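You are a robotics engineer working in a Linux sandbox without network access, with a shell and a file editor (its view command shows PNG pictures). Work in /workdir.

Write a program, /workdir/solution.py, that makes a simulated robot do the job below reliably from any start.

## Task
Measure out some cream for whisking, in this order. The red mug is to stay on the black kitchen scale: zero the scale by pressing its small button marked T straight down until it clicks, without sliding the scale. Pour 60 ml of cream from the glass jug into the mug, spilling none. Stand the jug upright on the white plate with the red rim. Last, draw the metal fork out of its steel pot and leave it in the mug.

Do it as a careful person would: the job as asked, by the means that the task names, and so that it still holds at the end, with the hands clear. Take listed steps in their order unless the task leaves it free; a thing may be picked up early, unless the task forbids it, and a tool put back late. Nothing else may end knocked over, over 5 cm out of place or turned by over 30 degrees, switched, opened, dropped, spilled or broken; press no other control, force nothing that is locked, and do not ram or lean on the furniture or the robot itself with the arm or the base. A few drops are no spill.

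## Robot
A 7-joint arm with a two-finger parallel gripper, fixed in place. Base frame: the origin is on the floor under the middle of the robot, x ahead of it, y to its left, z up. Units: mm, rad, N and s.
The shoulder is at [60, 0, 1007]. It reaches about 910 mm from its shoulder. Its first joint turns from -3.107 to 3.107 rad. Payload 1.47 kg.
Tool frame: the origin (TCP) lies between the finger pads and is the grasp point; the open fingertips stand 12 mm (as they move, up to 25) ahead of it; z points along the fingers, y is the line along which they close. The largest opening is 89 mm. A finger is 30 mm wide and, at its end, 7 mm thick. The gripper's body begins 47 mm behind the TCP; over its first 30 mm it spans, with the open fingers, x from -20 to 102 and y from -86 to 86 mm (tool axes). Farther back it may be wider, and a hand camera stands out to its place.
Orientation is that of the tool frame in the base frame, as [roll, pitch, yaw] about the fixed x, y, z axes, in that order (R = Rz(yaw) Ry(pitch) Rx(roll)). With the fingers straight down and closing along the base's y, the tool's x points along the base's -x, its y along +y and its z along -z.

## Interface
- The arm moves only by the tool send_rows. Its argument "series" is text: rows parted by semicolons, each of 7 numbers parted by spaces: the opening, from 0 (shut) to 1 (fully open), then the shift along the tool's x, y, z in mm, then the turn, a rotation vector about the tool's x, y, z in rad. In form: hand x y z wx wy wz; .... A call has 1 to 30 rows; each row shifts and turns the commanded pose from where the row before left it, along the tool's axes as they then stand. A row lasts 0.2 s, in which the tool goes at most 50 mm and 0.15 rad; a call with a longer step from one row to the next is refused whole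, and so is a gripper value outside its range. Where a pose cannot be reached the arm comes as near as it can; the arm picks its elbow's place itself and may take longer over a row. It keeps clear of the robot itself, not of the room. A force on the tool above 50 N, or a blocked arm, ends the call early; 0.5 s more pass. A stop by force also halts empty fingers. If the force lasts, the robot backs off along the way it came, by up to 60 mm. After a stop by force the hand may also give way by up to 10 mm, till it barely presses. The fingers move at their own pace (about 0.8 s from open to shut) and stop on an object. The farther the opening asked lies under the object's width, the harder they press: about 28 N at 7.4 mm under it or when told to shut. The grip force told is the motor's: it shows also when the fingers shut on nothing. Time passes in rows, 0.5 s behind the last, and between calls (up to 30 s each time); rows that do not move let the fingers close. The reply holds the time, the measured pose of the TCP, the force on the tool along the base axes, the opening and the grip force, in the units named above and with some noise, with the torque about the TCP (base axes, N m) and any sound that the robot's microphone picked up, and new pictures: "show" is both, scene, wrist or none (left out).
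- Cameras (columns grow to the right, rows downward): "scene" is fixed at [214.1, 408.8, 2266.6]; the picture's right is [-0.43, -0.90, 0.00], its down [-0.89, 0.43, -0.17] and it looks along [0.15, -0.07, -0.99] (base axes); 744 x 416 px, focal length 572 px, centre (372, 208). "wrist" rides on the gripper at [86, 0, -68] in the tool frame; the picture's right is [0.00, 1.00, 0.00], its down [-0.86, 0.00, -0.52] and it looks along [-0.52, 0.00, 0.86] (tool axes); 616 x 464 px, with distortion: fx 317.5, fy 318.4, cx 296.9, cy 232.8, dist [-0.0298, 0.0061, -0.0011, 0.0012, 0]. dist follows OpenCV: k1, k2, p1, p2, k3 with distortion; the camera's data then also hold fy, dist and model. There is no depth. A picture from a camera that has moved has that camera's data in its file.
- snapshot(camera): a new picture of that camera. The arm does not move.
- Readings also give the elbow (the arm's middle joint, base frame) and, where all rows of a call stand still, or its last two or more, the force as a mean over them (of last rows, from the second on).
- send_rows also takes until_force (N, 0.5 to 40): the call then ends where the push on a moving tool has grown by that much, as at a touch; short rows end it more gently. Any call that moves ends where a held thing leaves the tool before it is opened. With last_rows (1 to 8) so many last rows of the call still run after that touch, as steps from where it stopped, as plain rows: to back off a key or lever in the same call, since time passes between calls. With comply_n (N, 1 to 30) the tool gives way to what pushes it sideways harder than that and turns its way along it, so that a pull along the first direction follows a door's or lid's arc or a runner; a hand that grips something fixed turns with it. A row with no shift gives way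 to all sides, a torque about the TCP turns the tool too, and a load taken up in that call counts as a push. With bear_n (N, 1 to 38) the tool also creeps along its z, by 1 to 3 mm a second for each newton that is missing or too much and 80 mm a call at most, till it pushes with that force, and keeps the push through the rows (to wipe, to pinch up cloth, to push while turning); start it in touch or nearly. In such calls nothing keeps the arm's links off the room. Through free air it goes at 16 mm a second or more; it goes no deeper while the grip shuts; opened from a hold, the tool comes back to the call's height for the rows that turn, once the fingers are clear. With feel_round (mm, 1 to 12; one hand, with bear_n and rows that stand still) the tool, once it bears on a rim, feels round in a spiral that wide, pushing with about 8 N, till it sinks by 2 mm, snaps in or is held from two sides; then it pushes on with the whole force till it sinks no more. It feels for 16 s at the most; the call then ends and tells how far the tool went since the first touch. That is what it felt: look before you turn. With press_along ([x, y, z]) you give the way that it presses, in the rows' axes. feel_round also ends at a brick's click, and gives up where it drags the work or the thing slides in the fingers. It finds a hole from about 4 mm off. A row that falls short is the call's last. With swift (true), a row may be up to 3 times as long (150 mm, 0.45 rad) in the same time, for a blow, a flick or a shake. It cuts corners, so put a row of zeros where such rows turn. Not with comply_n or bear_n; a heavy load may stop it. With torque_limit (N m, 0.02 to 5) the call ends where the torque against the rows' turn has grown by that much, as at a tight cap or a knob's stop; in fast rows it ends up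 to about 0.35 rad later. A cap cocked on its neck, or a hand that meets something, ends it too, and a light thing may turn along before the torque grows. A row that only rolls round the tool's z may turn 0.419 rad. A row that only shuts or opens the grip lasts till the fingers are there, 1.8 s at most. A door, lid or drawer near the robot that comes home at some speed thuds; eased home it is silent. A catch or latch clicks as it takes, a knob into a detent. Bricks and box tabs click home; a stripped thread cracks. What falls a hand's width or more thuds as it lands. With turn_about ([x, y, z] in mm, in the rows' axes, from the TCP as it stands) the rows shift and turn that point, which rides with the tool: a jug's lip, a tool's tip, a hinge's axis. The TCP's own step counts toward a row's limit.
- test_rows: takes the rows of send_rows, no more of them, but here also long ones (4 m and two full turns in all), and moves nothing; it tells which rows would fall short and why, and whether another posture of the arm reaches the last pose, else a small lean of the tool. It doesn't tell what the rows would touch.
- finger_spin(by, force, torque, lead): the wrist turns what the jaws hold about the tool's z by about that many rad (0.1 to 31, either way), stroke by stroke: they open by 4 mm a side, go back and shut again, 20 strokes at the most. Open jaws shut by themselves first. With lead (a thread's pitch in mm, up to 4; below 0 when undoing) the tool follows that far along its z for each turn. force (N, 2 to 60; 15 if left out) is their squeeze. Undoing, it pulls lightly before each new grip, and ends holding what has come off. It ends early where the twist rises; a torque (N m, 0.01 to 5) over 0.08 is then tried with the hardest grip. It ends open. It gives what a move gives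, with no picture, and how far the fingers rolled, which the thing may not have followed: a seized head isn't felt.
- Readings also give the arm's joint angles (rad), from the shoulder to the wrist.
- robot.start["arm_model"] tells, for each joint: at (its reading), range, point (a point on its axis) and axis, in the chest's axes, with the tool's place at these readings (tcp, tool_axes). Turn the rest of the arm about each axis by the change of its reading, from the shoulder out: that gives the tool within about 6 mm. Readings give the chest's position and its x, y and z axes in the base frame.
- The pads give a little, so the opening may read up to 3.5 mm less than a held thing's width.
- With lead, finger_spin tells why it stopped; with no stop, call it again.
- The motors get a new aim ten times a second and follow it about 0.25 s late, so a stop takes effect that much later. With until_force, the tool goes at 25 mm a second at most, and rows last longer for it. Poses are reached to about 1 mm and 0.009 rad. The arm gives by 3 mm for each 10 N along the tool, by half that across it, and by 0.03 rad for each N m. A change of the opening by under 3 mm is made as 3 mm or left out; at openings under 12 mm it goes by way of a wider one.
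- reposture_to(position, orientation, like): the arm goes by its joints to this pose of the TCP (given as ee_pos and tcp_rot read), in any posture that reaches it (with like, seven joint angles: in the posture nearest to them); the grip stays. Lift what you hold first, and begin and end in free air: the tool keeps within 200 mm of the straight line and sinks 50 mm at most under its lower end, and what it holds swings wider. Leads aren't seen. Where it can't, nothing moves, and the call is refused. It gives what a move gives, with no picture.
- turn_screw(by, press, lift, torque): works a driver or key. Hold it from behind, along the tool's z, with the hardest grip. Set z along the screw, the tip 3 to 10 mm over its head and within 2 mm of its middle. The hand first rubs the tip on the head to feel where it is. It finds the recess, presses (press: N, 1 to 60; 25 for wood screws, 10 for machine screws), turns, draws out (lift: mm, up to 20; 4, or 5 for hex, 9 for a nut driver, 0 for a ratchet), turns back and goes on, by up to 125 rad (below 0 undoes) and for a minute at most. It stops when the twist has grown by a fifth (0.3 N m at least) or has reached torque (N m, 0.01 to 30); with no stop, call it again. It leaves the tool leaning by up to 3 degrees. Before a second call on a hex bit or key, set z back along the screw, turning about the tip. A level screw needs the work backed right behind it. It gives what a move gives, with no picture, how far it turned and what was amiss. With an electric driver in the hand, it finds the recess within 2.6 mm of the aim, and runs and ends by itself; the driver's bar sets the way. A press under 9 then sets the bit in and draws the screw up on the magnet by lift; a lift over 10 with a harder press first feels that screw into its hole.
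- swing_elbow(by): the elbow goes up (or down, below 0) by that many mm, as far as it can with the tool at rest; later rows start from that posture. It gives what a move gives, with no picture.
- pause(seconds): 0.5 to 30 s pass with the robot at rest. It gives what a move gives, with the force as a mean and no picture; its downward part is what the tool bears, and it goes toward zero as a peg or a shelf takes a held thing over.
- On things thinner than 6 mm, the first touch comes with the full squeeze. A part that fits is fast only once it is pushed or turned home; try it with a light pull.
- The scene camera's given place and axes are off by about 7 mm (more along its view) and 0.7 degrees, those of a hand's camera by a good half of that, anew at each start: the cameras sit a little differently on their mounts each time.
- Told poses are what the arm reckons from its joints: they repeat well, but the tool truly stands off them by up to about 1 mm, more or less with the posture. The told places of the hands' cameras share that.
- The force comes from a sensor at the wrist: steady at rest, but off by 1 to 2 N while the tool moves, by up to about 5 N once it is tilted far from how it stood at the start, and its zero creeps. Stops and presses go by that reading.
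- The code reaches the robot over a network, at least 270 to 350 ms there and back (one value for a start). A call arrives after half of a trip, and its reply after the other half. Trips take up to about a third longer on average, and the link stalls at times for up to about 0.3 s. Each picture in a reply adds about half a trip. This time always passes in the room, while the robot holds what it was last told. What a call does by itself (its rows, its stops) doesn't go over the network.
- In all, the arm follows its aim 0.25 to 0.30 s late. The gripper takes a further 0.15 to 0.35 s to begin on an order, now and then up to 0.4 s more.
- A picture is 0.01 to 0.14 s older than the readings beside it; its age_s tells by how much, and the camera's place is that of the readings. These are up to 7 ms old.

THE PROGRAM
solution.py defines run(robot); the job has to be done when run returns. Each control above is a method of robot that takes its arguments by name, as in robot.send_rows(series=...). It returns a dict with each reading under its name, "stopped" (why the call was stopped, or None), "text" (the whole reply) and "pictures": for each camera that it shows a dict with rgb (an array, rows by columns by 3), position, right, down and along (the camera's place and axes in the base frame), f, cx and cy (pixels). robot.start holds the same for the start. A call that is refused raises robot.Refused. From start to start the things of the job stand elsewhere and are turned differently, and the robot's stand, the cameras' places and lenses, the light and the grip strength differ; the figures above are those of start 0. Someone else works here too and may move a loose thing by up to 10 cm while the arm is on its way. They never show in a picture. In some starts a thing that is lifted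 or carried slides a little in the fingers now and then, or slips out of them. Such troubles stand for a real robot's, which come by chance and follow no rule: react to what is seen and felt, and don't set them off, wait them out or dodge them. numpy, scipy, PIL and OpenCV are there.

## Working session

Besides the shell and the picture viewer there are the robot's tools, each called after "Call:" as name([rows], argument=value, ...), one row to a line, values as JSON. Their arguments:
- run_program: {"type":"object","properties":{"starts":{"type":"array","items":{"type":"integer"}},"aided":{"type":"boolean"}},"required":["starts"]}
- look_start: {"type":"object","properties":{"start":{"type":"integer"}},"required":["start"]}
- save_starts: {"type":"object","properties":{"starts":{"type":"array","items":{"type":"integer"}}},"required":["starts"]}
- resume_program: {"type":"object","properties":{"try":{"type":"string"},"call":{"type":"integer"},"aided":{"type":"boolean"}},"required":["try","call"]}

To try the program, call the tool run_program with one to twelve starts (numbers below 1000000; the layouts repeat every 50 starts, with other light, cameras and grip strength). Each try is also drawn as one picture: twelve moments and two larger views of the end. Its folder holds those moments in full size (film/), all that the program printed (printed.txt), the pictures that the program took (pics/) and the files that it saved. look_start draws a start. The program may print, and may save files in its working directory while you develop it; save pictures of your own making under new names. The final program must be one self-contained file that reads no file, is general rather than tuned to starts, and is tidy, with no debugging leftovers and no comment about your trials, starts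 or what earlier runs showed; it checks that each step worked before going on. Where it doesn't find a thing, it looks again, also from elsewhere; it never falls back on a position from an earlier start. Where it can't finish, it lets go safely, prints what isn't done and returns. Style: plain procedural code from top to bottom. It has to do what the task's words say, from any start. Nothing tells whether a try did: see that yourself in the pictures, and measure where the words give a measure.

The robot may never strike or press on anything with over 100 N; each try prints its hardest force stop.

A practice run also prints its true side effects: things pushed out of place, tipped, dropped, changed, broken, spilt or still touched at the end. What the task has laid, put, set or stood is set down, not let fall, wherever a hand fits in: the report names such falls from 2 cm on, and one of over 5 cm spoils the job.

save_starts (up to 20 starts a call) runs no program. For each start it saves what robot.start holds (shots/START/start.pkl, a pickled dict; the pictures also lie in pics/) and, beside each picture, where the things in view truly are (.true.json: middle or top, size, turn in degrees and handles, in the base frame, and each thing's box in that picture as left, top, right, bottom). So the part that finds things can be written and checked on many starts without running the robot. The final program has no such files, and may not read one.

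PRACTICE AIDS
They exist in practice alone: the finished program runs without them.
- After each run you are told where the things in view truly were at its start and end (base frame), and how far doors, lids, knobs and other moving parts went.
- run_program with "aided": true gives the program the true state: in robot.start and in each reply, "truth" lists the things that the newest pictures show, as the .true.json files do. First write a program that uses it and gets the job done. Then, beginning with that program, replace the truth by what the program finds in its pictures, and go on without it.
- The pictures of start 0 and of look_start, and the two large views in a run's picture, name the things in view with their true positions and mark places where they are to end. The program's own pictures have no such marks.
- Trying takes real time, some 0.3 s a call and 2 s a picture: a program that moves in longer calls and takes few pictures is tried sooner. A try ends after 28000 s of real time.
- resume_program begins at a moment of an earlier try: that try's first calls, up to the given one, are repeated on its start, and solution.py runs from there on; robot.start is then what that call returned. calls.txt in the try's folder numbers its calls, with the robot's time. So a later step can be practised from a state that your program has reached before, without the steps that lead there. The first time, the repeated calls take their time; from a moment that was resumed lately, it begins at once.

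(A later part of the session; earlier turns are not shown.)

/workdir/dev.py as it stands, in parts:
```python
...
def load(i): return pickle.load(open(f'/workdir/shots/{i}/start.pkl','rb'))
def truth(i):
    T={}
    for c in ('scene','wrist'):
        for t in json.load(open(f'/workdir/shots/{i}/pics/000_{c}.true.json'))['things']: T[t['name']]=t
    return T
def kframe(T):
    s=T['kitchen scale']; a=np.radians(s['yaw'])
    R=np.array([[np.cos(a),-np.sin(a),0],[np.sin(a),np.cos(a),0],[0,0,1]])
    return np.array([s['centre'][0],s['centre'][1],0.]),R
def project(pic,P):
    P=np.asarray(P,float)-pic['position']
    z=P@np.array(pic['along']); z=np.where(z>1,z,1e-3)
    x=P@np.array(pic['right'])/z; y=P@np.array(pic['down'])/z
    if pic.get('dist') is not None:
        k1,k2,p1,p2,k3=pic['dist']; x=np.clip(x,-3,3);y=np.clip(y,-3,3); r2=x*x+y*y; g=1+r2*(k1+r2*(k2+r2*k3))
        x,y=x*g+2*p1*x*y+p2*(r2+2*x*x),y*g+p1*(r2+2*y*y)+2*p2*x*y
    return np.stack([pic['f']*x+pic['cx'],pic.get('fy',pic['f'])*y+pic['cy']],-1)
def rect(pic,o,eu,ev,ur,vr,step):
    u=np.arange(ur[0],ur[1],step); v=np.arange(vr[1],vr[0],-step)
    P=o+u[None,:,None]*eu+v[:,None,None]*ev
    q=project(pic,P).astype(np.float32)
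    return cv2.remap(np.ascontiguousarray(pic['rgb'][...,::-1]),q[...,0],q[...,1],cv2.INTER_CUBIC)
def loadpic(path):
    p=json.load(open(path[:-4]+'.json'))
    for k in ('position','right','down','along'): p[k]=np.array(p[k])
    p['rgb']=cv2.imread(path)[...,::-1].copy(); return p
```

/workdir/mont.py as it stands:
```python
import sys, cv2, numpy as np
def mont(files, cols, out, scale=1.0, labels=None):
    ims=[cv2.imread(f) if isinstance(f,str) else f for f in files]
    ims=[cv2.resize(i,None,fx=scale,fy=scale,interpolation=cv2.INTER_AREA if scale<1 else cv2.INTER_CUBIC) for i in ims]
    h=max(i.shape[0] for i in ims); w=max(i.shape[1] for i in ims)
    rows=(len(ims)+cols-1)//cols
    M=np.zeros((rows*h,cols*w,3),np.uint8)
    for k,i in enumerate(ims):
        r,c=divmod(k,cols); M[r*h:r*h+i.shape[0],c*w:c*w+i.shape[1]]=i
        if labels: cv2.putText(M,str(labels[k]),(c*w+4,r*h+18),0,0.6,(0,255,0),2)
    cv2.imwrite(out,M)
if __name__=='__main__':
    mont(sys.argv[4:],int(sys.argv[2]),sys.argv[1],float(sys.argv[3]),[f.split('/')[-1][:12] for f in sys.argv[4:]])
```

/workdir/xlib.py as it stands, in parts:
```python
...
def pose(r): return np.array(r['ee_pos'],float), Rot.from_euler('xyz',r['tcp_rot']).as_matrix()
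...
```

Call:
run_program(starts=[18,22,35], aided=true)

```text
start 18: the program crashed; ended at 60 s after 25 calls; force stops 0; side effects: cream jug tipped; cream jug is still touched; picture: runs/008_start18/film.png
truly, at the start (base frame, mm): kitchen scale tare button middle [409.0, 204.0, 889.0], slid to -0.0 (shut 0.0, open 2.0); cream jug middle [240.0, 490.0, 935.0], turned -173.0 degrees; mug middle [457.0, 330.0, 934.0], turned 45.0 degrees; dessert plate middle [592.0, 71.0, 882.0], turned 56.0 degrees; fork middle [551.0, 543.0, 964.0], turned -101.0 degrees; kitchen scale middle [431.0, 304.0, 879.0], turned -45.0 degrees
truly, at the end (base frame, mm): cream jug middle [349.0, 361.0, 1031.0], turned 155.0 degrees; mug middle [457.0, 330.0, 934.0], turned 45.0 degrees; dessert plate middle [592.0, 71.0, 882.0], turned 56.0 degrees; fork middle [551.0, 543.0, 964.0], turned -101.0 degrees; kitchen scale middle [431.0, 304.0, 879.0], turned -45.0 degrees; wooden spoon middle [633.0, 443.0, 1028.0], turned -16.0 degrees; utensil pot middle [552.0, 552.0, 945.0], turned -45.0 degrees; wooden spatula middle [638.0, 483.0, 1029.0], turned 65.0 degrees; utensil pot middle [622.0, 453.0, 955.0], turned -45.0 degrees; copper saucepan middle [580.0, 650.0, 1422.0], turned -135.0 degrees
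truly, parts that move: kitchen scale tare button slides from 0 (shut) to 2 (open) mm: -0 at the start, -0 to 1.4 on the way, -0 at the end
q [ 0.3 -0.2  0.2  2.4  0.   0.9  1. ]  click
t=20.4 e 1.1 0.004 F [-0.1, -0.4, -0.1] w 0.0 22.5 q [ 0.3 -0.3  0.2  2.   0.   1.4  1. ]  
t=23.8 e 2.1 0.006 F [0.3, 0.0, -0.1] w 88.8 0.1 q [ 0.7 -0.4  0.6  2.1 -0.1  0.9  0.5] ([240.0, 490.0, 935.0], 0) 
t=26.8 e 1.4 0.003 F [0.0, 0.1, -0.5] w 40.3 0.1 q [ 0.8  0.1  1.1  2.  -1.   1.4  2.1] ([240.0, 490.0, 935.0], 0) 
t=28.4 e 2.3 0.004 F [-0.3, 0.2, -0.3] w 40.3 0.1 q [ 0.8  0.1  1.   2.1 -1.1  1.4  2.2]  
t=30.1 e 1.6 0.003 F [0.0, 0.0, -0.4] w 40.3 0.0 q [ 0.7  0.2  1.   2.1 -1.2  1.3  2.2] ([240.0, 490.0, 935.0], 0) 
t=33.0 e 1.3 0.004 F [-0.2, -0.5, 0.0] w 11.5 28.0 q [ 0.7  0.2  1.   2.1 -1.2  1.3  2.2] ([240.0, 490.0, 935.0], 0) 
t=35.5 e 1.9 0.011 F [-0.3, -0.3, -5.8] w 11.5 27.7 q [ 0.5 -0.   0.9  2.  -0.7  1.1  1.6] ([266.0, 493.0, 982.0], 20) 
t=38.6 e 1.4 0.005 F [-0.3, -0.3, -5.6] w 11.5 28.3 q [ 0.5 -0.1  0.9  1.9 -0.5  1.4  1.9] ([312.0, 378.0, 1013.0], 20) 
t=41.4 e 1.8 0.007 F [-0.3, -0.3, -5.5] w 11.5 27.9 q [ 0.4 -0.1  0.7  1.9 -0.2  1.3  1.5] ([343.0, 364.0, 1012.0], 39) 
t=44.4 e 1.6 0.003 F [-0.1, 0.0, -5.7] w 11.5 28.9 q [ 0.4 -0.1  0.6  1.8 -0.1  1.4  1.4] ([346.0, 362.0, 1019.0], 45) 
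t=46.4 e 1.5 0.003 F [-0.2, -0.3, -5.7] w 11.5 27.9 q [ 0.4 -0.1  0.6  1.8 -0.1  1.4  1.4] ([346.0, 362.0, 1020.0], 48) 
t=48.5 e 1.8 0.009 F [0.0, -0.2, -5.5] w 11.5 28.0 q [ 0.4 -0.1  0.6  1.8 -0.   1.4  1.4] ([347.0, 362.0, 1022.0], 49) 
t=50.6 e 1.9 0.005 F [-0.1, -0.2, -5.4] w 11.5 27.7 q [ 0.3 -0.1  0.6  1.8 -0.   1.4  1.4] ([347.0, 362.0, 1023.0], 51) 
t=52.8 e 1.5 0.004 F [-0.1, -0.2, -5.6] w 11.5 28.4 q [ 0.3 -0.1  0.6  1.8  0.   1.4  1.3] ([347.0, 362.0, 1026.0], 54) 
t=54.9 e 1.8 0.004 F [0.1, -0.2, -5.6] w 11.5 27.9 q [ 0.3 -0.1  0.5  1.7  0.   1.5  1.3] ([348.0, 362.0, 1027.0], 55) 
t=57.0 e 1.4 0.006 F [-0.2, -0.1, -5.6] w 11.5 28.1 q [ 0.3 -0.1  0.5  1.7  0.1  1.5  1.3] ([348.0, 360.0, 1029.0], 57) 
t=59.1 e 1.5 0.005 F [0.0, -0.2, -5.7] w 11.5 28.6 q [ 0.3 -0.   0.5  1.7  0.1  1.5  1.3] ([349.0, 361.0, 1031.0], 60) 
Traceback (most recent call last):
  File "solution.py", line 114, in run
    for k in range(2): r=robot.snapshot(camera='wrist'); print('  snap',r['time_s'])
                                                                        ~^^^^^^^^^^
KeyError: 'time_s'

start 22: the program crashed; ended at 58 s after 25 calls; force stops 0; side effects: cream jug tipped; cream jug is still touched; picture: runs/008_start22/film.png
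truly, at the start (base frame, mm): kitchen scale tare button middle [374.0, 240.0, 889.0], slid to -0.0 (shut 0.0, open 2.0); cream jug middle [267.0, 570.0, 935.0], turned -180.0 degrees; mug middle [422.0, 366.0, 934.0], turned 45.0 degrees; dessert plate middle [476.0, 95.0, 882.0], turned -45.0 degrees; fork middle [516.0, 578.0, 964.0], turned -101.0 degrees; kitchen scale middle [396.0, 339.0, 879.0], turned -45.0 degrees
truly, at the end (base frame, mm): kitchen scale tare button middle [374.0, 240.0, 889.0], slid to -0.0 (shut 0.0, open 2.0); cream jug middle [313.0, 396.0, 1029.0], turned 155.0 degrees; mug middle [422.0, 366.0, 934.0], turned 45.0 degrees; dessert plate middle [476.0, 95.0, 882.0], turned -45.0 degrees; fork middle [516.0, 578.0, 964.0], turned -101.0 degrees; kitchen scale middle [396.0, 339.0, 879.0], turned -45.0 degrees; wooden spoon middle [597.0, 478.0, 1028.0], turned -16.0 degrees; utensil pot middle [516.0, 587.0, 945.0], turned -45.0 degrees; wooden spatula middle [603.0, 518.0, 1029.0], turned 65.0 degrees; utensil pot middle [587.0, 488.0, 955.0], turned -45.0 degrees; copper saucepan middle [544.0, 686.0, 1422.0], turned -135.0 degrees
truly, parts that move: kitchen scale tare button slides from 0 (shut) to 2 (open) mm: -0 at the start, -0 to 1.5 on the way, -0 at the end
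, -0.4, 1.9] w 0.0 21.8 q [ 0.4 -0.2  0.3  2.4  0.1  0.9  1.1]  click
t=18.8 e 1.0 0.006 F [0.2, 0.0, -0.2] w 0.0 23.1 q [ 0.3 -0.3  0.3  2.   0.1  1.5  1.1]  
t=22.3 e 0.6 0.002 F [0.7, 0.0, 0.0] w 88.4 0.0 q [ 0.6 -0.   0.7  1.8 -0.3  0.9  0.7] ([267.0, 570.0, 935.0], 0) 
t=25.0 e 0.5 0.004 F [0.6, 0.9, -0.2] w 40.0 0.1 q [ 1.2  0.5  0.8  1.5 -1.2  1.7  2.1] ([267.0, 570.0, 935.0], 0) 
t=26.6 e 0.4 0.003 F [0.3, 0.8, 0.1] w 40.0 0.0 q [ 1.1  0.5  0.7  1.6 -1.2  1.6  2.1]  
t=28.4 e 0.7 0.005 F [0.2, 0.8, -0.1] w 40.0 0.0 q [ 1.1  0.5  0.7  1.7 -1.3  1.5  2.1] ([267.0, 570.0, 935.0], 0) 
t=31.2 e 0.8 0.005 F [0.2, 0.8, 0.0] w 11.6 28.4 q [ 1.1  0.5  0.7  1.7 -1.3  1.5  2.1] ([267.0, 570.0, 935.0], 0) 
t=33.7 e 0.9 0.012 F [0.0, 0.3, -6.2] w 11.6 27.9 q [ 0.9  0.4  0.8  1.5 -0.9  1.4  1.8] ([293.0, 570.0, 981.0], 20) 
t=36.5 e 1.1 0.007 F [0.3, 0.3, -5.6] w 11.6 27.6 q [ 0.7  0.1  0.7  1.8 -0.6  1.6  2. ] ([278.0, 413.0, 1011.0], 20) 
t=39.2 e 0.9 0.003 F [0.2, 0.0, -6.0] w 11.6 28.5 q [ 0.6 -0.1  0.6  1.8 -0.2  1.4  1.6] ([307.0, 398.0, 1011.0], 40) 
t=42.1 e 0.7 0.001 F [0.5, 0.0, -5.6] w 11.6 28.0 q [ 0.6 -0.1  0.5  1.8 -0.1  1.4  1.6] ([310.0, 397.0, 1018.0], 46) 
t=44.3 e 1.5 0.004 F [0.4, -0.1, -5.8] w 11.6 28.0 q [ 0.5 -0.   0.5  1.8 -0.1  1.4  1.5] ([310.0, 396.0, 1019.0], 48) 
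t=46.4 e 0.7 0.004 F [0.4, 0.2, -5.9] w 11.6 28.2 q [ 0.5 -0.   0.5  1.7 -0.1  1.4  1.5] ([311.0, 397.0, 1021.0], 50) 
t=48.6 e 0.9 0.007 F [0.7, 0.0, -5.5] w 11.6 27.8 q [ 0.5 -0.   0.5  1.7 -0.   1.4  1.5] ([311.0, 396.0, 1022.0], 52) 
t=50.7 e 0.7 0.007 F [0.4, 0.0, -5.8] w 11.6 28.2 q [ 0.5 -0.   0.5  1.7  0.   1.4  1.4] ([312.0, 396.0, 1024.0], 54) 
t=52.8 e 1.0 0.002 F [0.2, 0.0, -5.5] w 11.6 28.3 q [ 0.5 -0.   0.5  1.7  0.   1.5  1.4] ([312.0, 396.0, 1026.0], 56) 
t=54.8 e 0.8 0.006 F [0.5, 0.2, -5.7] w 11.6 27.9 q [ 0.5 -0.   0.5  1.7  0.1  1.5  1.4] ([313.0, 396.0, 1028.0], 58) 
t=57.0 e 1.0 0.008 F [0.3, 0.0, -5.7] w 11.6 28.2 q [ 0.5 -0.   0.5  1.7  0.1  1.5  1.4] ([313.0, 396.0, 1029.0], 60) 
Traceback (most recent call last):
  File "solution.py", line 114, in run
    for k in range(2): r=robot.snapshot(camera='wrist'); print('  snap',r['time_s'])
                                                                        ~^^^^^^^^^^
KeyError: 'time_s'

start 35: the program crashed; ended at 56 s after 25 calls; force stops 0; side effects: cream jug tipped; cream jug is still touched; picture: runs/008_start35/film.png
truly, at the start (base frame, mm): kitchen scale tare button middle [339.0, 275.0, 889.0], slid to -0.0 (shut 0.0, open 2.0); cream jug middle [259.0, 569.0, 935.0], turned -165.0 degrees; mug middle [387.0, 401.0, 934.0], turned 45.0 degrees; dessert plate middle [584.0, 249.0, 882.0], turned -153.0 degrees; fork middle [480.0, 613.0, 964.0], turned -101.0 degrees; kitchen scale middle [361.0, 375.0, 879.0], turned -45.0 degrees; wooden spoon middle [562.0, 513.0, 1028.0], turned -16.0 degrees
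truly, at the end (base frame, mm): cream jug middle [279.0, 432.0, 1031.0], turned 156.0 degrees; mug middle [387.0, 401.0, 934.0], turned 45.0 degrees; dessert plate middle [584.0, 249.0, 882.0], turned -153.0 degrees; fork middle [480.0, 613.0, 964.0], turned -101.0 degrees; kitchen scale middle [361.0, 375.0, 879.0], turned -45.0 degrees; wooden spoon middle [562.0, 513.0, 1028.0], turned -16.0 degrees; utensil pot middle [481.0, 622.0, 945.0], turned -45.0 degrees; wooden spatula middle [567.0, 553.0, 1029.0], turned 65.0 degrees; utensil pot middle [552.0, 523.0, 955.0], turned -45.0 degrees; copper saucepan middle [509.0, 721.0, 1422.0], turned -135.0 degrees
truly, parts that move: kitchen scale tare button slides from 0 (shut) to 2 (open) mm: -0 at the start, -0 to 1.4 on the way, -0 at the end
7 0.004 F [0.0, -0.3, 2.3] w 0.0 22.3 q [ 0.4 -0.2  0.3  2.4  0.1  0.9  1.2]  click
t=18.9 e 1.1 0.002 F [0.1, 0.2, 0.6] w 0.0 22.2 q [ 0.4 -0.3  0.3  2.   0.1  1.5  1.2]  
t=22.2 e 0.9 0.003 F [0.0, 0.2, 0.4] w 88.8 0.0 q [ 0.7 -0.1  0.7  1.8 -0.3  0.9  0.7] ([259.0, 569.0, 935.0], 0) 
t=24.4 e 1.3 0.007 F [0.1, 0.0, -0.1] w 39.6 0.0 q [ 0.9  0.2  0.9  1.9 -1.2  1.4  2. ] ([259.0, 569.0, 935.0], 0) 
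t=25.8 e 1.2 0.005 F [-0.4, 0.0, 0.5] w 39.6 0.1 q [ 0.9  0.3  0.9  2.  -1.3  1.3  2.1]  
t=27.4 e 1.0 0.005 F [-0.4, -0.1, 0.3] w 39.6 0.0 q [ 0.9  0.3  0.8  2.  -1.3  1.3  2.1] ([259.0, 569.0, 935.0], 0) 
t=30.0 e 0.9 0.005 F [-0.3, 0.2, 0.3] w 11.6 27.4 q [ 0.9  0.3  0.8  2.  -1.3  1.3  2.1] ([259.0, 569.0, 935.0], 0) 
t=32.4 e 1.5 0.007 F [-0.1, 0.1, -5.0] w 11.6 27.9 q [ 0.7  0.3  0.9  1.7 -0.9  1.2  1.6] ([284.0, 576.0, 982.0], 20) 
t=35.8 e 0.8 0.008 F [0.1, 0.5, -5.3] w 11.6 27.5 q [ 0.8  0.2  0.8  1.6 -0.7  1.7  2.1] ([242.0, 450.0, 1012.0], 20) 
t=38.4 e 0.8 0.012 F [0.0, 0.2, -5.3] w 11.6 27.8 q [ 0.5  0.   0.8  1.7 -0.3  1.4  1.8] ([274.0, 435.0, 1012.0], 40) 
t=41.2 e 1.1 0.001 F [0.0, 0.5, -5.3] w 11.6 27.7 q [ 0.5  0.   0.7  1.7 -0.2  1.4  1.7] ([276.0, 433.0, 1019.0], 46) 
t=43.2 e 0.7 0.007 F [0.1, 0.3, -5.3] w 11.6 27.9 q [ 0.5  0.   0.7  1.7 -0.1  1.4  1.7] ([276.0, 433.0, 1020.0], 48) 
t=45.2 e 1.4 0.003 F [0.1, 0.3, -5.3] w 11.6 28.3 q [ 0.5  0.   0.7  1.7 -0.1  1.4  1.6] ([276.0, 433.0, 1021.0], 50) 
t=47.2 e 0.6 0.006 F [-0.1, 0.1, -5.2] w 11.6 28.4 q [ 0.5  0.   0.7  1.7 -0.1  1.4  1.6] ([277.0, 433.0, 1023.0], 52) 
t=49.2 e 0.9 0.008 F [-0.2, 0.5, -5.4] w 11.6 27.8 q [ 0.4  0.   0.7  1.7 -0.   1.4  1.6] ([277.0, 433.0, 1025.0], 54) 
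t=51.2 e 0.7 0.003 F [-0.1, 0.1, -5.2] w 11.6 28.3 q [0.4 0.  0.7 1.7 0.  1.5 1.5] ([278.0, 433.0, 1026.0], 56) 
t=53.2 e 1.1 0.003 F [-0.1, 0.3, -5.3] w 11.6 27.7 q [0.4 0.  0.7 1.7 0.  1.5 1.5] ([278.0, 432.0, 1028.0], 58) 
t=55.2 e 0.8 0.007 F [-0.1, 0.4, -5.3] w 11.6 28.0 q [0.4 0.  0.7 1.6 0.1 1.5 1.5] ([279.0, 432.0, 1031.0], 60) 
Traceback (most recent call last):
  File "solution.py", line 114, in run
    for k in range(2): r=robot.snapshot(camera='wrist'); print('  snap',r['time_s'])
                                                                        ~^^^^^^^^^^
KeyError: 'time_s'
```

```bash
cd /workdir; python3 -c "
from mont import mont
import glob
F=[]
for s in (18,22,35):
    f=sorted(glob.glob(f'runs/008_start{s}/pics/*wrist.png')); F+=[f[i] for i in (7,-4,-1)]
mont(F,3,'tmp/a.png',0.85,[x[-13:-10] for x in F])
"; sed -i "s/; print('  snap',r\['time_s'\])//" e6.py; cat xlib.py e6.py > solution.py
```

```text
(no output)
```

View /workdir/tmp/a.png

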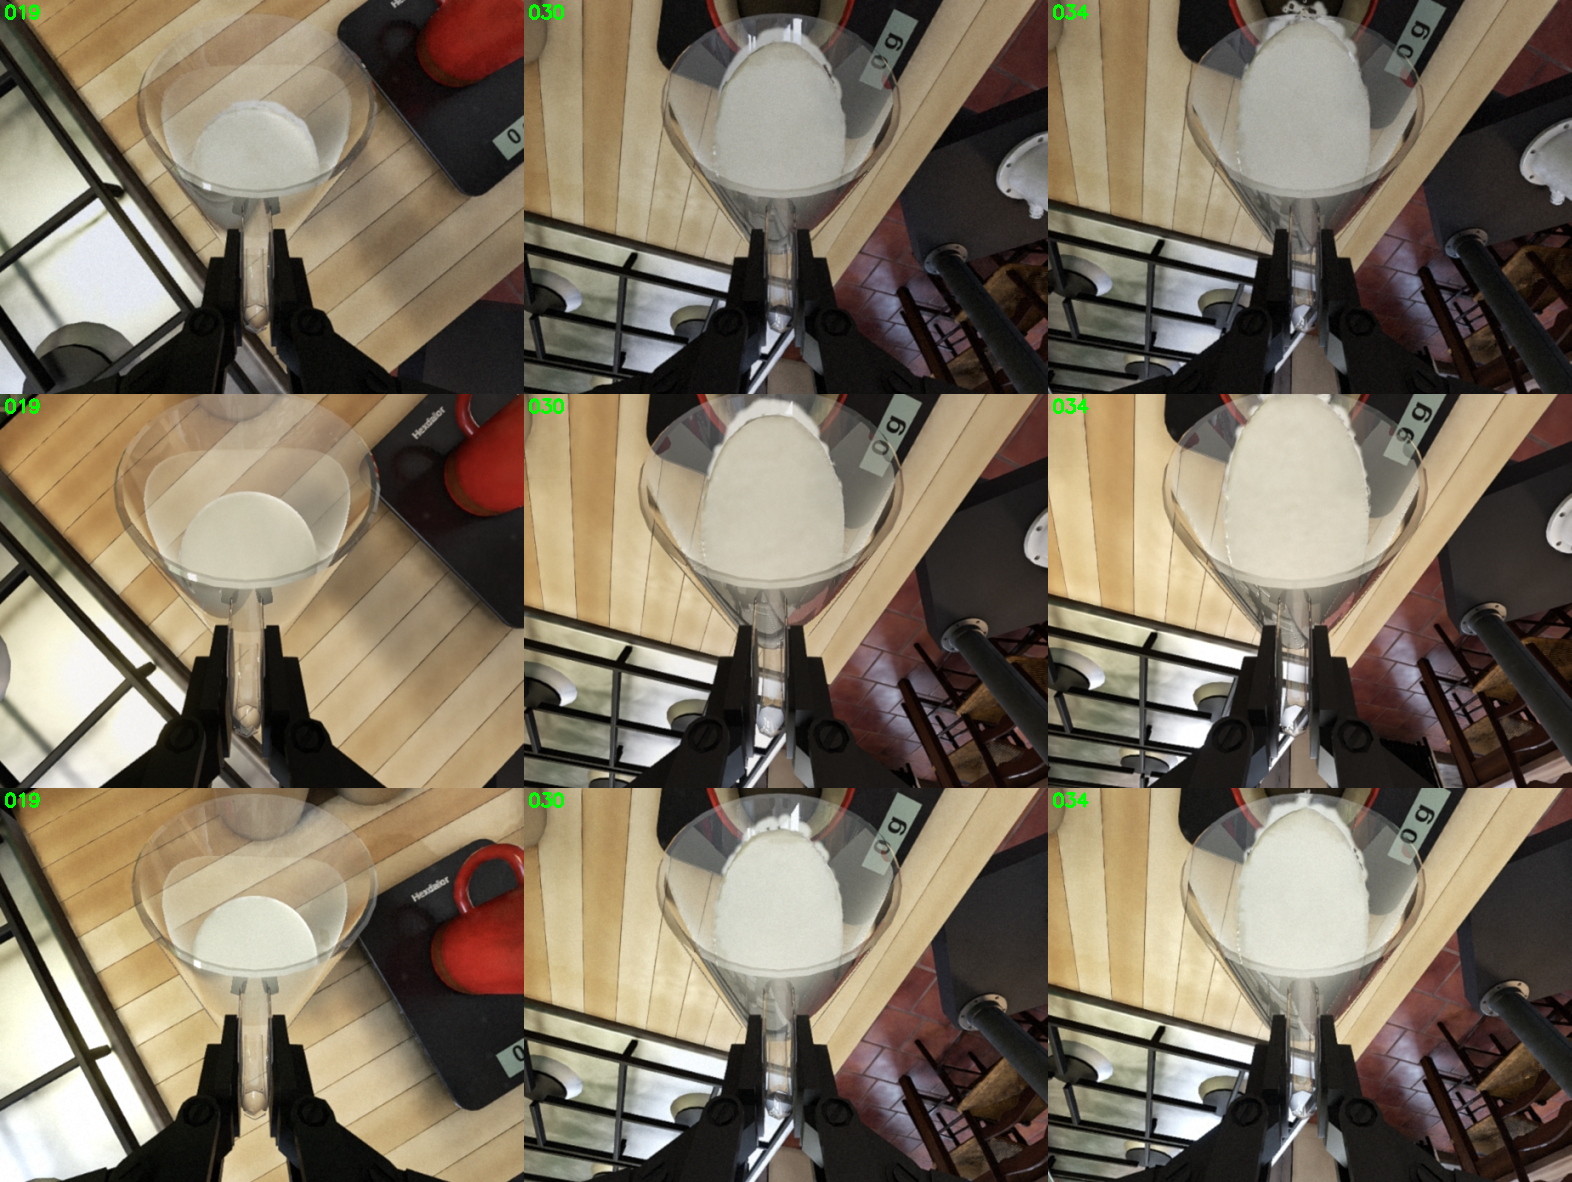

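Call:
run_program(starts=[22,35], aided=true)

```text
start 22: the program ran to its end; ended at 134 s after 58 calls; force stops 0; side effects: none; picture: runs/009_start22/film.png
truly, at the start (base frame, mm): kitchen scale tare button middle [374.0, 240.0, 889.0], slid to -0.0 (shut 0.0, open 2.0); cream jug middle [267.0, 570.0, 935.0], turned -180.0 degrees; mug middle [422.0, 366.0, 934.0], turned 45.0 degrees; dessert plate middle [476.0, 95.0, 882.0], turned -45.0 degrees; fork middle [516.0, 578.0, 964.0], turned -101.0 degrees; kitchen scale middle [396.0, 339.0, 879.0], turned -45.0 degrees
truly, at the end (base frame, mm): kitchen scale tare button middle [374.0, 240.0, 889.0], slid to -0.0 (shut 0.0, open 2.0); cream jug middle [454.0, 112.0, 943.0], turned 143.0 degrees; mug middle [422.0, 366.0, 934.0], turned 45.0 degrees; dessert plate middle [476.0, 95.0, 882.0], turned -46.0 degrees; fork middle [405.0, 323.0, 973.0], turned -98.0 degrees; kitchen scale middle [396.0, 339.0, 879.0], turned -45.0 degrees; wooden spoon middle [597.0, 478.0, 1028.0], turned 120.0 degrees; wooden spatula middle [603.0, 518.0, 1029.0], turned 65.0 degrees; copper saucepan middle [544.0, 686.0, 1422.0], turned -135.0 degrees; utensil pot middle [587.0, 488.0, 955.0], turned -45.0 degrees
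truly, parts that move: kitchen scale tare button slides from 0 (shut) to 2 (open) mm: -0 at the start, -0 to 1.4 on the way, -0 at the end
 1.8 -0.5  0.4  0.6] ([454.0, 112.0, 943.0], 0) 
t=102.0 e 2.9 0.010 F [0.7, 0.6, 0.2] w 44.0 0.0 q [-0.6  0.7  1.6  2.3  0.2 -0.4 -0.6] ([454.0, 112.0, 943.0], 0) 
t=104.8 e 3.5 0.011 F [0.9, -0.1, -0.1] w 44.0 0.1 q [ 0.1  0.5  0.9  1.3 -0.2  1.  -0.4] ([454.0, 112.0, 943.0], 0) 
t=108.3 e 2.3 0.012 F [0.5, -0.1, 0.0] w 44.0 0.0 q [ 0.2  0.6  0.9  1.4 -0.3  0.9 -0.4] ([454.0, 112.0, 943.0], 0) 
t=111.0 e 2.5 0.012 F [0.5, -0.3, 0.1] w 24.0 28.5 q [ 0.2  0.6  0.9  1.4 -0.3  0.9 -0.4] ([454.0, 112.0, 943.0], 0) 
t=112.9 e 2.8 0.010 F [0.6, -0.1, -0.4] w 24.0 27.7 q [ 0.2  0.6  0.9  1.3 -0.2  1.  -0.4] ([454.0, 112.0, 943.0], 0) 
{'name': 'fork', 'centre': [515.0, 569.0, 990.0], 'size': [195.0, 24.0, 6.0], 'yaw': -100.0, 'tilt': 118, 'foot_top_z': [902.0, 1077.0]}
t=116.1 e 4.0 0.011 F [0.4, -0.2, -0.1] w 24.0 28.0 q [ 0.4  0.6  0.8  0.8 -0.3  1.4 -0.4] ([454.0, 112.0, 943.0], 0) 
{'name': 'fork', 'centre': [513.0, 550.0, 1125.0], 'size': [195.0, 24.0, 6.0], 'yaw': -100.0, 'tilt': 118, 'foot_top_z': [1038.0, 1213.0]}
t=120.6 e 3.7 0.011 F [0.7, -0.3, -0.4] w 24.0 27.9 q [-0.4 -0.6  0.4  2.1  0.8  1.5 -1.4] ([454.0, 112.0, 943.0], 0) 
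{'name': 'fork', 'centre': [392.0, 257.0, 1089.0], 'size': [195.0, 24.0, 6.0], 'yaw': -100.0, 'tilt': 122, 'foot_top_z': [1004.0, 1173.0]}
t=123.4 e 3.1 0.012 F [0.8, 0.2, -0.6] w 24.0 27.8 q [-0.4 -0.6  0.6  2.3  0.9  1.3 -1.4] ([454.0, 112.0, 943.0], 0) 
{'name': 'fork', 'centre': [403.0, 314.0, 996.0], 'size': [195.0, 24.0, 6.0], 'yaw': -100.0, 'tilt': 122, 'foot_top_z': [912.0, 1080.0]}
STOPPED stopped in row 13: the force on the tool changed by as much as was ask
t=127.0 e 8.1 0.013 F [0.8, 0.1, 0.4] w 24.0 27.8 q [-0.3 -0.6  0.7  2.3  0.9  1.2 -1.4] ([454.0, 112.0, 943.0], 0) 
{'name': 'fork', 'centre': [406.0, 327.0, 978.0], 'size': [195.0, 24.0, 6.0], 'yaw': -100.0, 'tilt': 122, 'foot_top_z': [894.0, 1062.0]}
t=129.5 e 0.2 0.002 F [0.9, -0.1, 0.2] w 44.0 0.0 q [-0.3 -0.6  0.7  2.3  0.9  1.2 -1.4] ([454.0, 112.0, 943.0], 0) 
{'name': 'fork', 'centre': [405.0, 323.0, 973.0], 'size': [195.0, 24.0, 6.0], 'yaw': -98.0, 'tilt': 127, 'foot_top_z': [893.0, 1052.0]}
t=131.9 e 0.2 0.001 F [0.6, 0.0, 0.4] w 44.0 0.1 q [-0.3 -0.6  0.5  2.2  0.8  1.4 -1.4] ([454.0, 112.0, 943.0], 0) 
{'name': 'fork', 'centre': [405.0, 323.0, 973.0], 'size': [195.0, 24.0, 6.0], 'yaw': -98.0, 'tilt': 127, 'foot_top_z': [893.0, 1052.0]}
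t=134.1 e 1.0 0.004 F [1.0, 0.1, -0.2] w 88.4 0.0 q [-0.2 -0.7  0.6  1.9  0.6  1.3 -0.5] ([454.0, 112.0, 943.0], 0)

start 35: the program ran to its end; ended at 131 s after 58 calls; force stops 0; side effects: none; picture: runs/009_start35/film.png
truly, at the start (base frame, mm): kitchen scale tare button middle [339.0, 275.0, 889.0], slid to -0.0 (shut 0.0, open 2.0); cream jug middle [259.0, 569.0, 935.0], turned -165.0 degrees; mug middle [387.0, 401.0, 934.0], turned 45.0 degrees; dessert plate middle [584.0, 249.0, 882.0], turned -153.0 degrees; fork middle [480.0, 613.0, 964.0], turned -101.0 degrees; kitchen scale middle [361.0, 375.0, 879.0], turned -45.0 degrees; wooden spoon middle [562.0, 513.0, 1028.0], turned -16.0 degrees
truly, at the end (base frame, mm): kitchen scale tare button middle [339.0, 275.0, 889.0], slid to -0.0 (shut 0.0, open 2.0); cream jug middle [561.0, 252.0, 943.0], turned 175.0 degrees; mug middle [387.0, 401.0, 934.0], turned 45.0 degrees; dessert plate middle [584.0, 249.0, 882.0], turned -153.0 degrees; fork middle [368.0, 359.0, 973.0], turned -101.0 degrees; kitchen scale middle [361.0, 375.0, 879.0], turned -45.0 degrees; wooden spoon middle [562.0, 513.0, 1028.0], turned 120.0 degrees; wooden spatula middle [567.0, 553.0, 1029.0], turned 65.0 degrees; copper saucepan middle [509.0, 721.0, 1422.0], turned -135.0 degrees; utensil pot middle [552.0, 523.0, 955.0], turned -45.0 degrees
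truly, parts that move: kitchen scale tare button slides from 0 (shut) to 2 (open) mm: -0 at the start, -0 to 1.5 on the way, -0 at the end
 1.7 -0.7  0.5  0.7] ([561.0, 252.0, 943.0], 0) 
t=99.5 e 1.1 0.005 F [0.4, 0.1, 0.4] w 44.0 0.0 q [-0.3  0.4  1.1  2.2 -0.6 -0.5  0.4] ([561.0, 252.0, 943.0], 0) 
t=102.1 e 1.9 0.005 F [0.0, 0.3, 0.3] w 44.0 0.1 q [ 0.   0.8  1.4  1.3 -0.7  1.1 -0.1] ([561.0, 252.0, 943.0], 0) 
t=105.5 e 1.5 0.002 F [0.0, 0.5, 0.3] w 44.0 0.1 q [ 0.1  0.8  1.3  1.3 -0.7  1.  -0.1] ([561.0, 252.0, 943.0], 0) 
t=108.1 e 1.7 0.002 F [-0.2, 0.4, 0.3] w 24.0 27.7 q [ 0.1  0.8  1.3  1.3 -0.7  1.  -0.1] ([561.0, 252.0, 943.0], 0) 
t=109.8 e 1.2 0.002 F [0.1, 0.5, -0.2] w 24.0 27.6 q [ 0.1  0.8  1.3  1.3 -0.7  1.1 -0.1] ([561.0, 252.0, 943.0], 0) 
{'name': 'fork', 'centre': [478.0, 605.0, 990.0], 'size': [195.0, 24.0, 6.0], 'yaw': -101.0, 'tilt': 118, 'foot_top_z': [903.0, 1078.0]}
t=112.8 e 1.7 0.003 F [-0.4, 0.6, -0.3] w 24.0 28.1 q [ 0.4  0.8  1.2  0.7 -0.7  1.5 -0.2] ([561.0, 252.0, 943.0], 0) 
{'name': 'fork', 'centre': [475.0, 587.0, 1126.0], 'size': [195.0, 24.0, 6.0], 'yaw': -101.0, 'tilt': 118, 'foot_top_z': [1038.0, 1214.0]}
t=117.3 e 2.3 0.008 F [-0.3, 0.4, -0.3] w 24.0 27.5 q [-1.3  1.1  2.4  2.2 -0.6  1.3 -0.1] ([561.0, 252.0, 943.0], 0) 
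{'name': 'fork', 'centre': [357.0, 293.0, 1091.0], 'size': [195.0, 24.0, 6.0], 'yaw': -101.0, 'tilt': 122, 'foot_top_z': [1007.0, 1176.0]}
t=119.8 e 2.2 0.009 F [-0.3, 0.6, -0.3] w 24.0 28.1 q [-1.2  1.   2.2  2.3 -0.7  1.  -0.1] ([561.0, 252.0, 943.0], 0) 
{'name': 'fork', 'centre': [367.0, 351.0, 997.0], 'size': [195.0, 24.0, 6.0], 'yaw': -101.0, 'tilt': 122, 'foot_top_z': [913.0, 1082.0]}
STOPPED stopped in row 15: the force on the tool changed by as much as was ask
t=123.7 e 4.1 0.010 F [-0.4, 0.5, 0.9] w 24.0 28.0 q [-1.2  1.   2.2  2.4 -0.7  0.9 -0.1] ([561.0, 252.0, 943.0], 0) 
{'name': 'fork', 'centre': [370.0, 365.0, 978.0], 'size': [195.0, 24.0, 6.0], 'yaw': -101.0, 'tilt': 122, 'foot_top_z': [894.0, 1062.0]}
t=126.1 e 1.0 0.003 F [-0.2, 0.5, -0.2] w 44.0 0.0 q [-1.2  1.   2.2  2.4 -0.7  0.9 -0.1] ([561.0, 252.0, 943.0], 0) 
{'name': 'fork', 'centre': [368.0, 359.0, 973.0], 'size': [195.0, 24.0, 6.0], 'yaw': -101.0, 'tilt': 127, 'foot_top_z': [893.0, 1053.0]}
t=128.3 e 0.5 0.008 F [-0.2, 0.4, 0.1] w 44.0 0.0 q [-1.3  1.1  2.4  2.3 -0.6  1.2 -0.1] ([561.0, 252.0, 943.0], 0) 
{'name': 'fork', 'centre': [368.0, 359.0, 973.0], 'size': [195.0, 24.0, 6.0], 'yaw': -101.0, 'tilt': 127, 'foot_top_z': [893.0, 1053.0]}
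t=130.3 e 1.4 0.006 F [0.0, 0.1, 0.4] w 88.4 0.1 q [-1.4  0.6  2.7  1.9 -0.6  1.2  0.5] ([561.0, 252.0, 943.0], 0)
```

```bash
cd /workdir; python3 -c "
from dev import *
from xlib import *
np.set_printoptions(suppress=True,precision=3)
A=[]
for i in range(40):
    d=load(i);p,R=pose(d);w=d['pictures']['wrist']
    C=R.T@np.column_stack([w['right'],w['down'],w['along']])
    A.append(np.r_[R.T@(w['position']-p),Rot.from_matrix(C@CAM_R.T).as_rotvec(),w['f'],w['fy'],w['cx'],w['cy'],w['dist'][0]])
A=np.array(A);print(A.mean(0),A.std(0))
"
```

```text
[ 86.467   0.054 -66.99    0.     -0.      0.    317.5   318.4   296.9
 232.8    -0.03 ] [0.387 0.302 0.571 0.001 0.001 0.001 0.    0.    0.    0.    0.   ]
```

```bash
cd /workdir; cat > d1.py <<'E'
from dev import *
from mont import mont
import glob,sys
ims=[];L=[]
for s in (22,35):
    o,K=kframe(truth(s))
    f=sorted(glob.glob(f'runs/009_start{s}/pics/*wrist.png'))
    for k in range(14,32):
        p=loadpic(f[k]); ims.append(rect(p,o+[0,0,888],K[:,0],K[:,1],(-48,48),(-110,-60),0.55)); L.append(k)
mont(ims,9,'tmp/a.png',1,L)
E
python3 d1.py; sed -n '22,52p' runs/009_start22/printed.txt | cut -c1-150
```

```text
t=28.2 e 1.3 0.002 F [0.5, 0.9, -0.2] w 40.0 0.0 q [ 1.1  0.5  0.7  1.7 -1.3  1.5  2.1] ([267.0, 570.0, 935.0], 0) 
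t=30.9 e 1.4 0.002 F [0.2, 1.2, -0.2] w 11.6 28.4 q [ 1.1  0.5  0.7  1.7 -1.3  1.5  2.1] ([267.0, 570.0, 935.0], 0) 
t=33.6 e 1.4 0.008 F [0.6, 0.7, -5.6] w 11.6 27.9 q [ 0.9  0.4  0.8  1.5 -0.9  1.4  1.8] ([294.0, 570.0, 981.0], 20) 
t=36.4 e 1.7 0.004 F [0.1, 0.5, -5.6] w 11.6 27.6 q [ 0.7  0.1  0.8  1.8 -0.6  1.6  2. ] ([277.0, 413.0, 1012.0], 20) 
t=39.4 e 1.6 0.004 F [0.7, -0.2, -5.7] w 11.6 28.5 q [ 0.6 -0.1  0.6  1.8 -0.2  1.4  1.7] ([308.0, 399.0, 1011.0], 40) 
t=42.3 e 1.3 0.005 F [0.4, 0.0, -5.6] w 11.6 28.0 q [ 0.5 -0.1  0.6  1.8 -0.1  1.4  1.6] ([310.0, 397.0, 1018.0], 46) 
t=44.4 e 1.4 0.005 F [0.3, -0.3, -5.8] w 11.6 28.0 q [ 0.5 -0.1  0.5  1.8 -0.1  1.4  1.5] ([311.0, 397.0, 1020.0], 48) 
t=46.6 e 1.5 0.006 F [0.3, 0.0, -5.7] w 11.6 28.2 q [ 0.5 -0.   0.5  1.8 -0.1  1.4  1.5] ([311.0, 397.0, 1021.0], 50) 
t=48.8 e 1.4 0.004 F [0.4, -0.1, -5.6] w 11.6 27.8 q [ 0.5 -0.   0.5  1.7 -0.   1.4  1.5] ([312.0, 396.0, 1023.0], 52) 
t=50.8 e 1.7 0.002 F [0.8, -0.1, -5.6] w 11.6 28.2 q [ 0.5 -0.   0.5  1.7  0.   1.4  1.4] ([311.0, 397.0, 1024.0], 54) 
t=53.0 e 1.8 0.005 F [0.1, -0.2, -5.9] w 11.6 28.3 q [ 0.5 -0.   0.5  1.7  0.   1.5  1.4] ([312.0, 396.0, 1026.0], 56) 
t=55.0 e 1.7 0.002 F [0.5, 0.0, -5.8] w 11.6 27.9 q [ 0.5 -0.   0.5  1.7  0.1  1.5  1.4] ([313.0, 396.0, 1028.0], 58) 
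t=57.2 e 1.7 0.005 F [0.5, -0.1, -5.6] w 11.6 28.2 q [ 0.5 -0.   0.5  1.7  0.1  1.5  1.4] ([314.0, 396.0, 1030.0], 60) 
t=60.4 e 1.5 0.005 F [0.3, -0.1, -5.3] w 11.6 27.5 q [ 0.5 -0.   0.5  1.7  0.1  1.5  1.4] ([314.0, 395.0, 1031.0], 62) 
t=63.6 e 1.4 0.005 F [0.5, 0.2, -5.7] w 11.6 27.5 q [0.5 0.  0.4 1.7 0.2 1.5 1.3] ([315.0, 395.0, 1034.0], 64) 
t=66.8 e 1.3 0.002 F [0.6, -0.4, -5.3] w 11.6 28.4 q [0.4 0.  0.4 1.6 0.2 1.5 1.3] ([316.0, 395.0, 1036.0], 66) 
t=70.2 e 1.0 0.003 F [0.5, -0.1, -4.9] w 11.6 27.9 q [0.4 0.  0.4 1.6 0.2 1.5 1.3] ([318.0, 394.0, 1038.0], 68) 
t=74.6 e 1.2 0.007 F [0.2, 0.4, -4.9] w 11.6 28.3 q [ 0.7  0.1  0.8  1.8 -0.6  1.6  2. ] ([276.0, 413.0, 1012.0], 20) 
t=76.5 e 1.3 0.003 F [0.2, 0.1, -5.0] w 11.6 28.2 q [ 0.8  0.1  0.8  1.6 -0.6  1.7  1.9]  
t=80.6 e 1.8 0.005 F [0.4, 0.2, -5.0] w 11.6 28.1 q [ 0.4 -0.5  0.2  2.1 -0.5  1.3  1.3] ([474.0, 95.0, 1083.0], 26) 
t=84.3 e 1.2 0.006 F [0.0, 0.9, -1.7] w 11.6 28.3 q [ 0.3 -0.4  0.5  2.6 -0.9  1.1  2. ] ([454.0, 113.0, 947.0], 4) 
STOPPED stopped in row 3: the force on the tool changed by as much as was aske
t=86.1 e 16.9 0.010 F [0.4, 0.5, -3.0] w 11.6 27.6 q [ 0.3 -0.4  0.5  2.6 -0.9  1.1  2. ] ([454.0, 113.0, 946.0], 3) 
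t=88.8 e 0.9 0.011 F [-0.1, 0.4, -0.5] w 40.0 0.0 q [ 0.3 -0.4  0.5  2.6 -0.9  1.1  2. ]  
t=90.8 e 1.5 0.009 F [0.0, 0.6, -0.4] w 40.0 0.0 q [ 0.4 -0.5  0.5  2.5 -0.8  1.2  1.9] ([454.0, 112.0, 943.0], 0) 
t=94.5 e 3.7 0.007 F [0.9, 0.1, -0.2] w 88.8 0.0 q [ 1.1 -0.6 -0.2  1.9 -0.2  1.1  0.2] ([454.0, 112.0, 943.0], 0) 
t=97.4 e 3.5 0.012 F [0.9, 0.7, 0.5] w 44.0 0.0 q [ 0.9  0.2  0.3  1.9 -1.6  0.8  1.6] ([454.0, 112.0, 943.0], 0) 
t=99.5 e 3.6 0.014 F [0.5, 0.0, 0.6] w 44.0 0.1 q [ 0.6  0.2  0.4  1.8 -0.5  0.4  0.6] ([454.0, 112.0, 943.0], 0) 
t=102.0 e 2.9 0.010 F [0.7, 0.6, 0.2] w 44.0 0.0 q [-0.6  0.7  1.6  2.3  0.2 -0.4 -0.6] ([454.0, 112.0, 943.0], 0) 
t=104.8 e 3.5 0.011 F [0.9, -0.1, -0.1] w 44.0 0.1 q [ 0.1  0.5  0.9  1.3 -0.2  1.  -0.4] ([454.0, 112.0, 943.0], 0) 
t=108.3 e 2.3 0.012 F [0.5, -0.1, 0.0] w 44.0 0.0 q [ 0.2  0.6  0.9  1.4 -0.3  0.9 -0.4] ([454.0, 112.0, 943.0], 0) 
```

View /workdir/tmp/a.png

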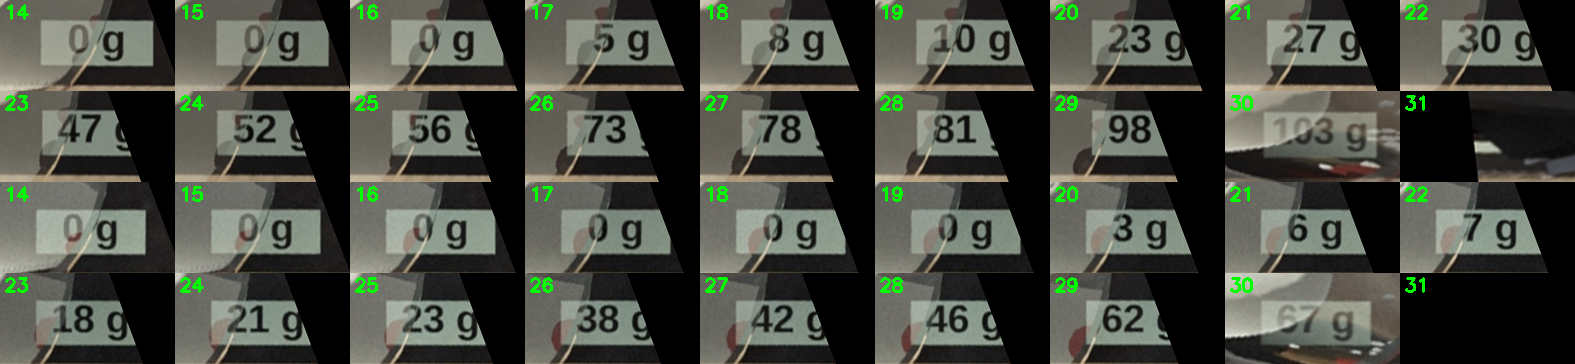

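View /workdir/runs/009_start22/film.png

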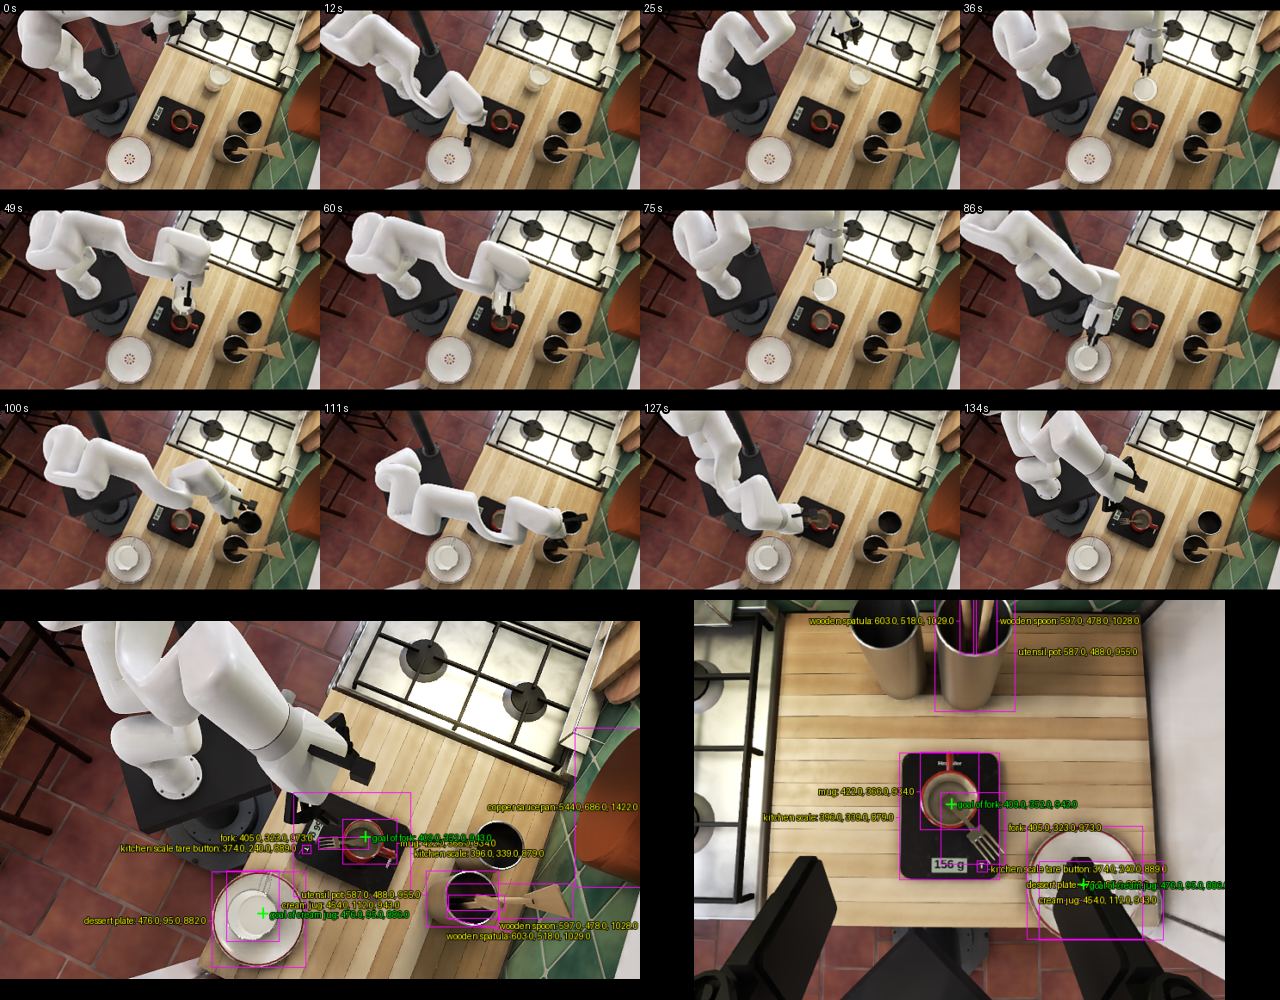

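```bash
cd /workdir; cat > f1.py <<'E'
from dev import *
from mont import mont
import glob
from xlib import CAM_R
cam=dict(position=np.array([86.47,0.05,-67.0]),right=CAM_R[:,0],down=CAM_R[:,1],along=CAM_R[:,2],f=317.5,fy=318.4,cx=296.9,cy=232.8,dist=[-0.0298,0.0061,-0.0011,0.0012,0])
ims=[]
for f in ('runs/009_start22/pics/','runs/003_start0/pics/'):
    F=sorted(glob.glob(f+'*wrist.png'))
    im=cv2.imread(F[1] if '22' in f else F[2])
    im=(255*(im/255)**0.5).astype(np.uint8)
    im=cv2.resize(im[250:],None,fx=2.6,fy=2.6,interpolation=cv2.INTER_CUBIC)
    for s in (-1,1):
        for P in ([15,44.35,12],[-15,44.35,12],[15,51.35,12],[15,44.35,-28],[-15,44.35,-28]):
            q=(project(cam,np.array(P)*[1,s,1])-[0,250]+0.5)*2.6; cv2.circle(im,tuple(q.astype(int)),3,(0,255,0),-1)
    ims.append(im)
mont(ims,1,'tmp/a.png')
E
python3 f1.py
```

```text
(no output)
```

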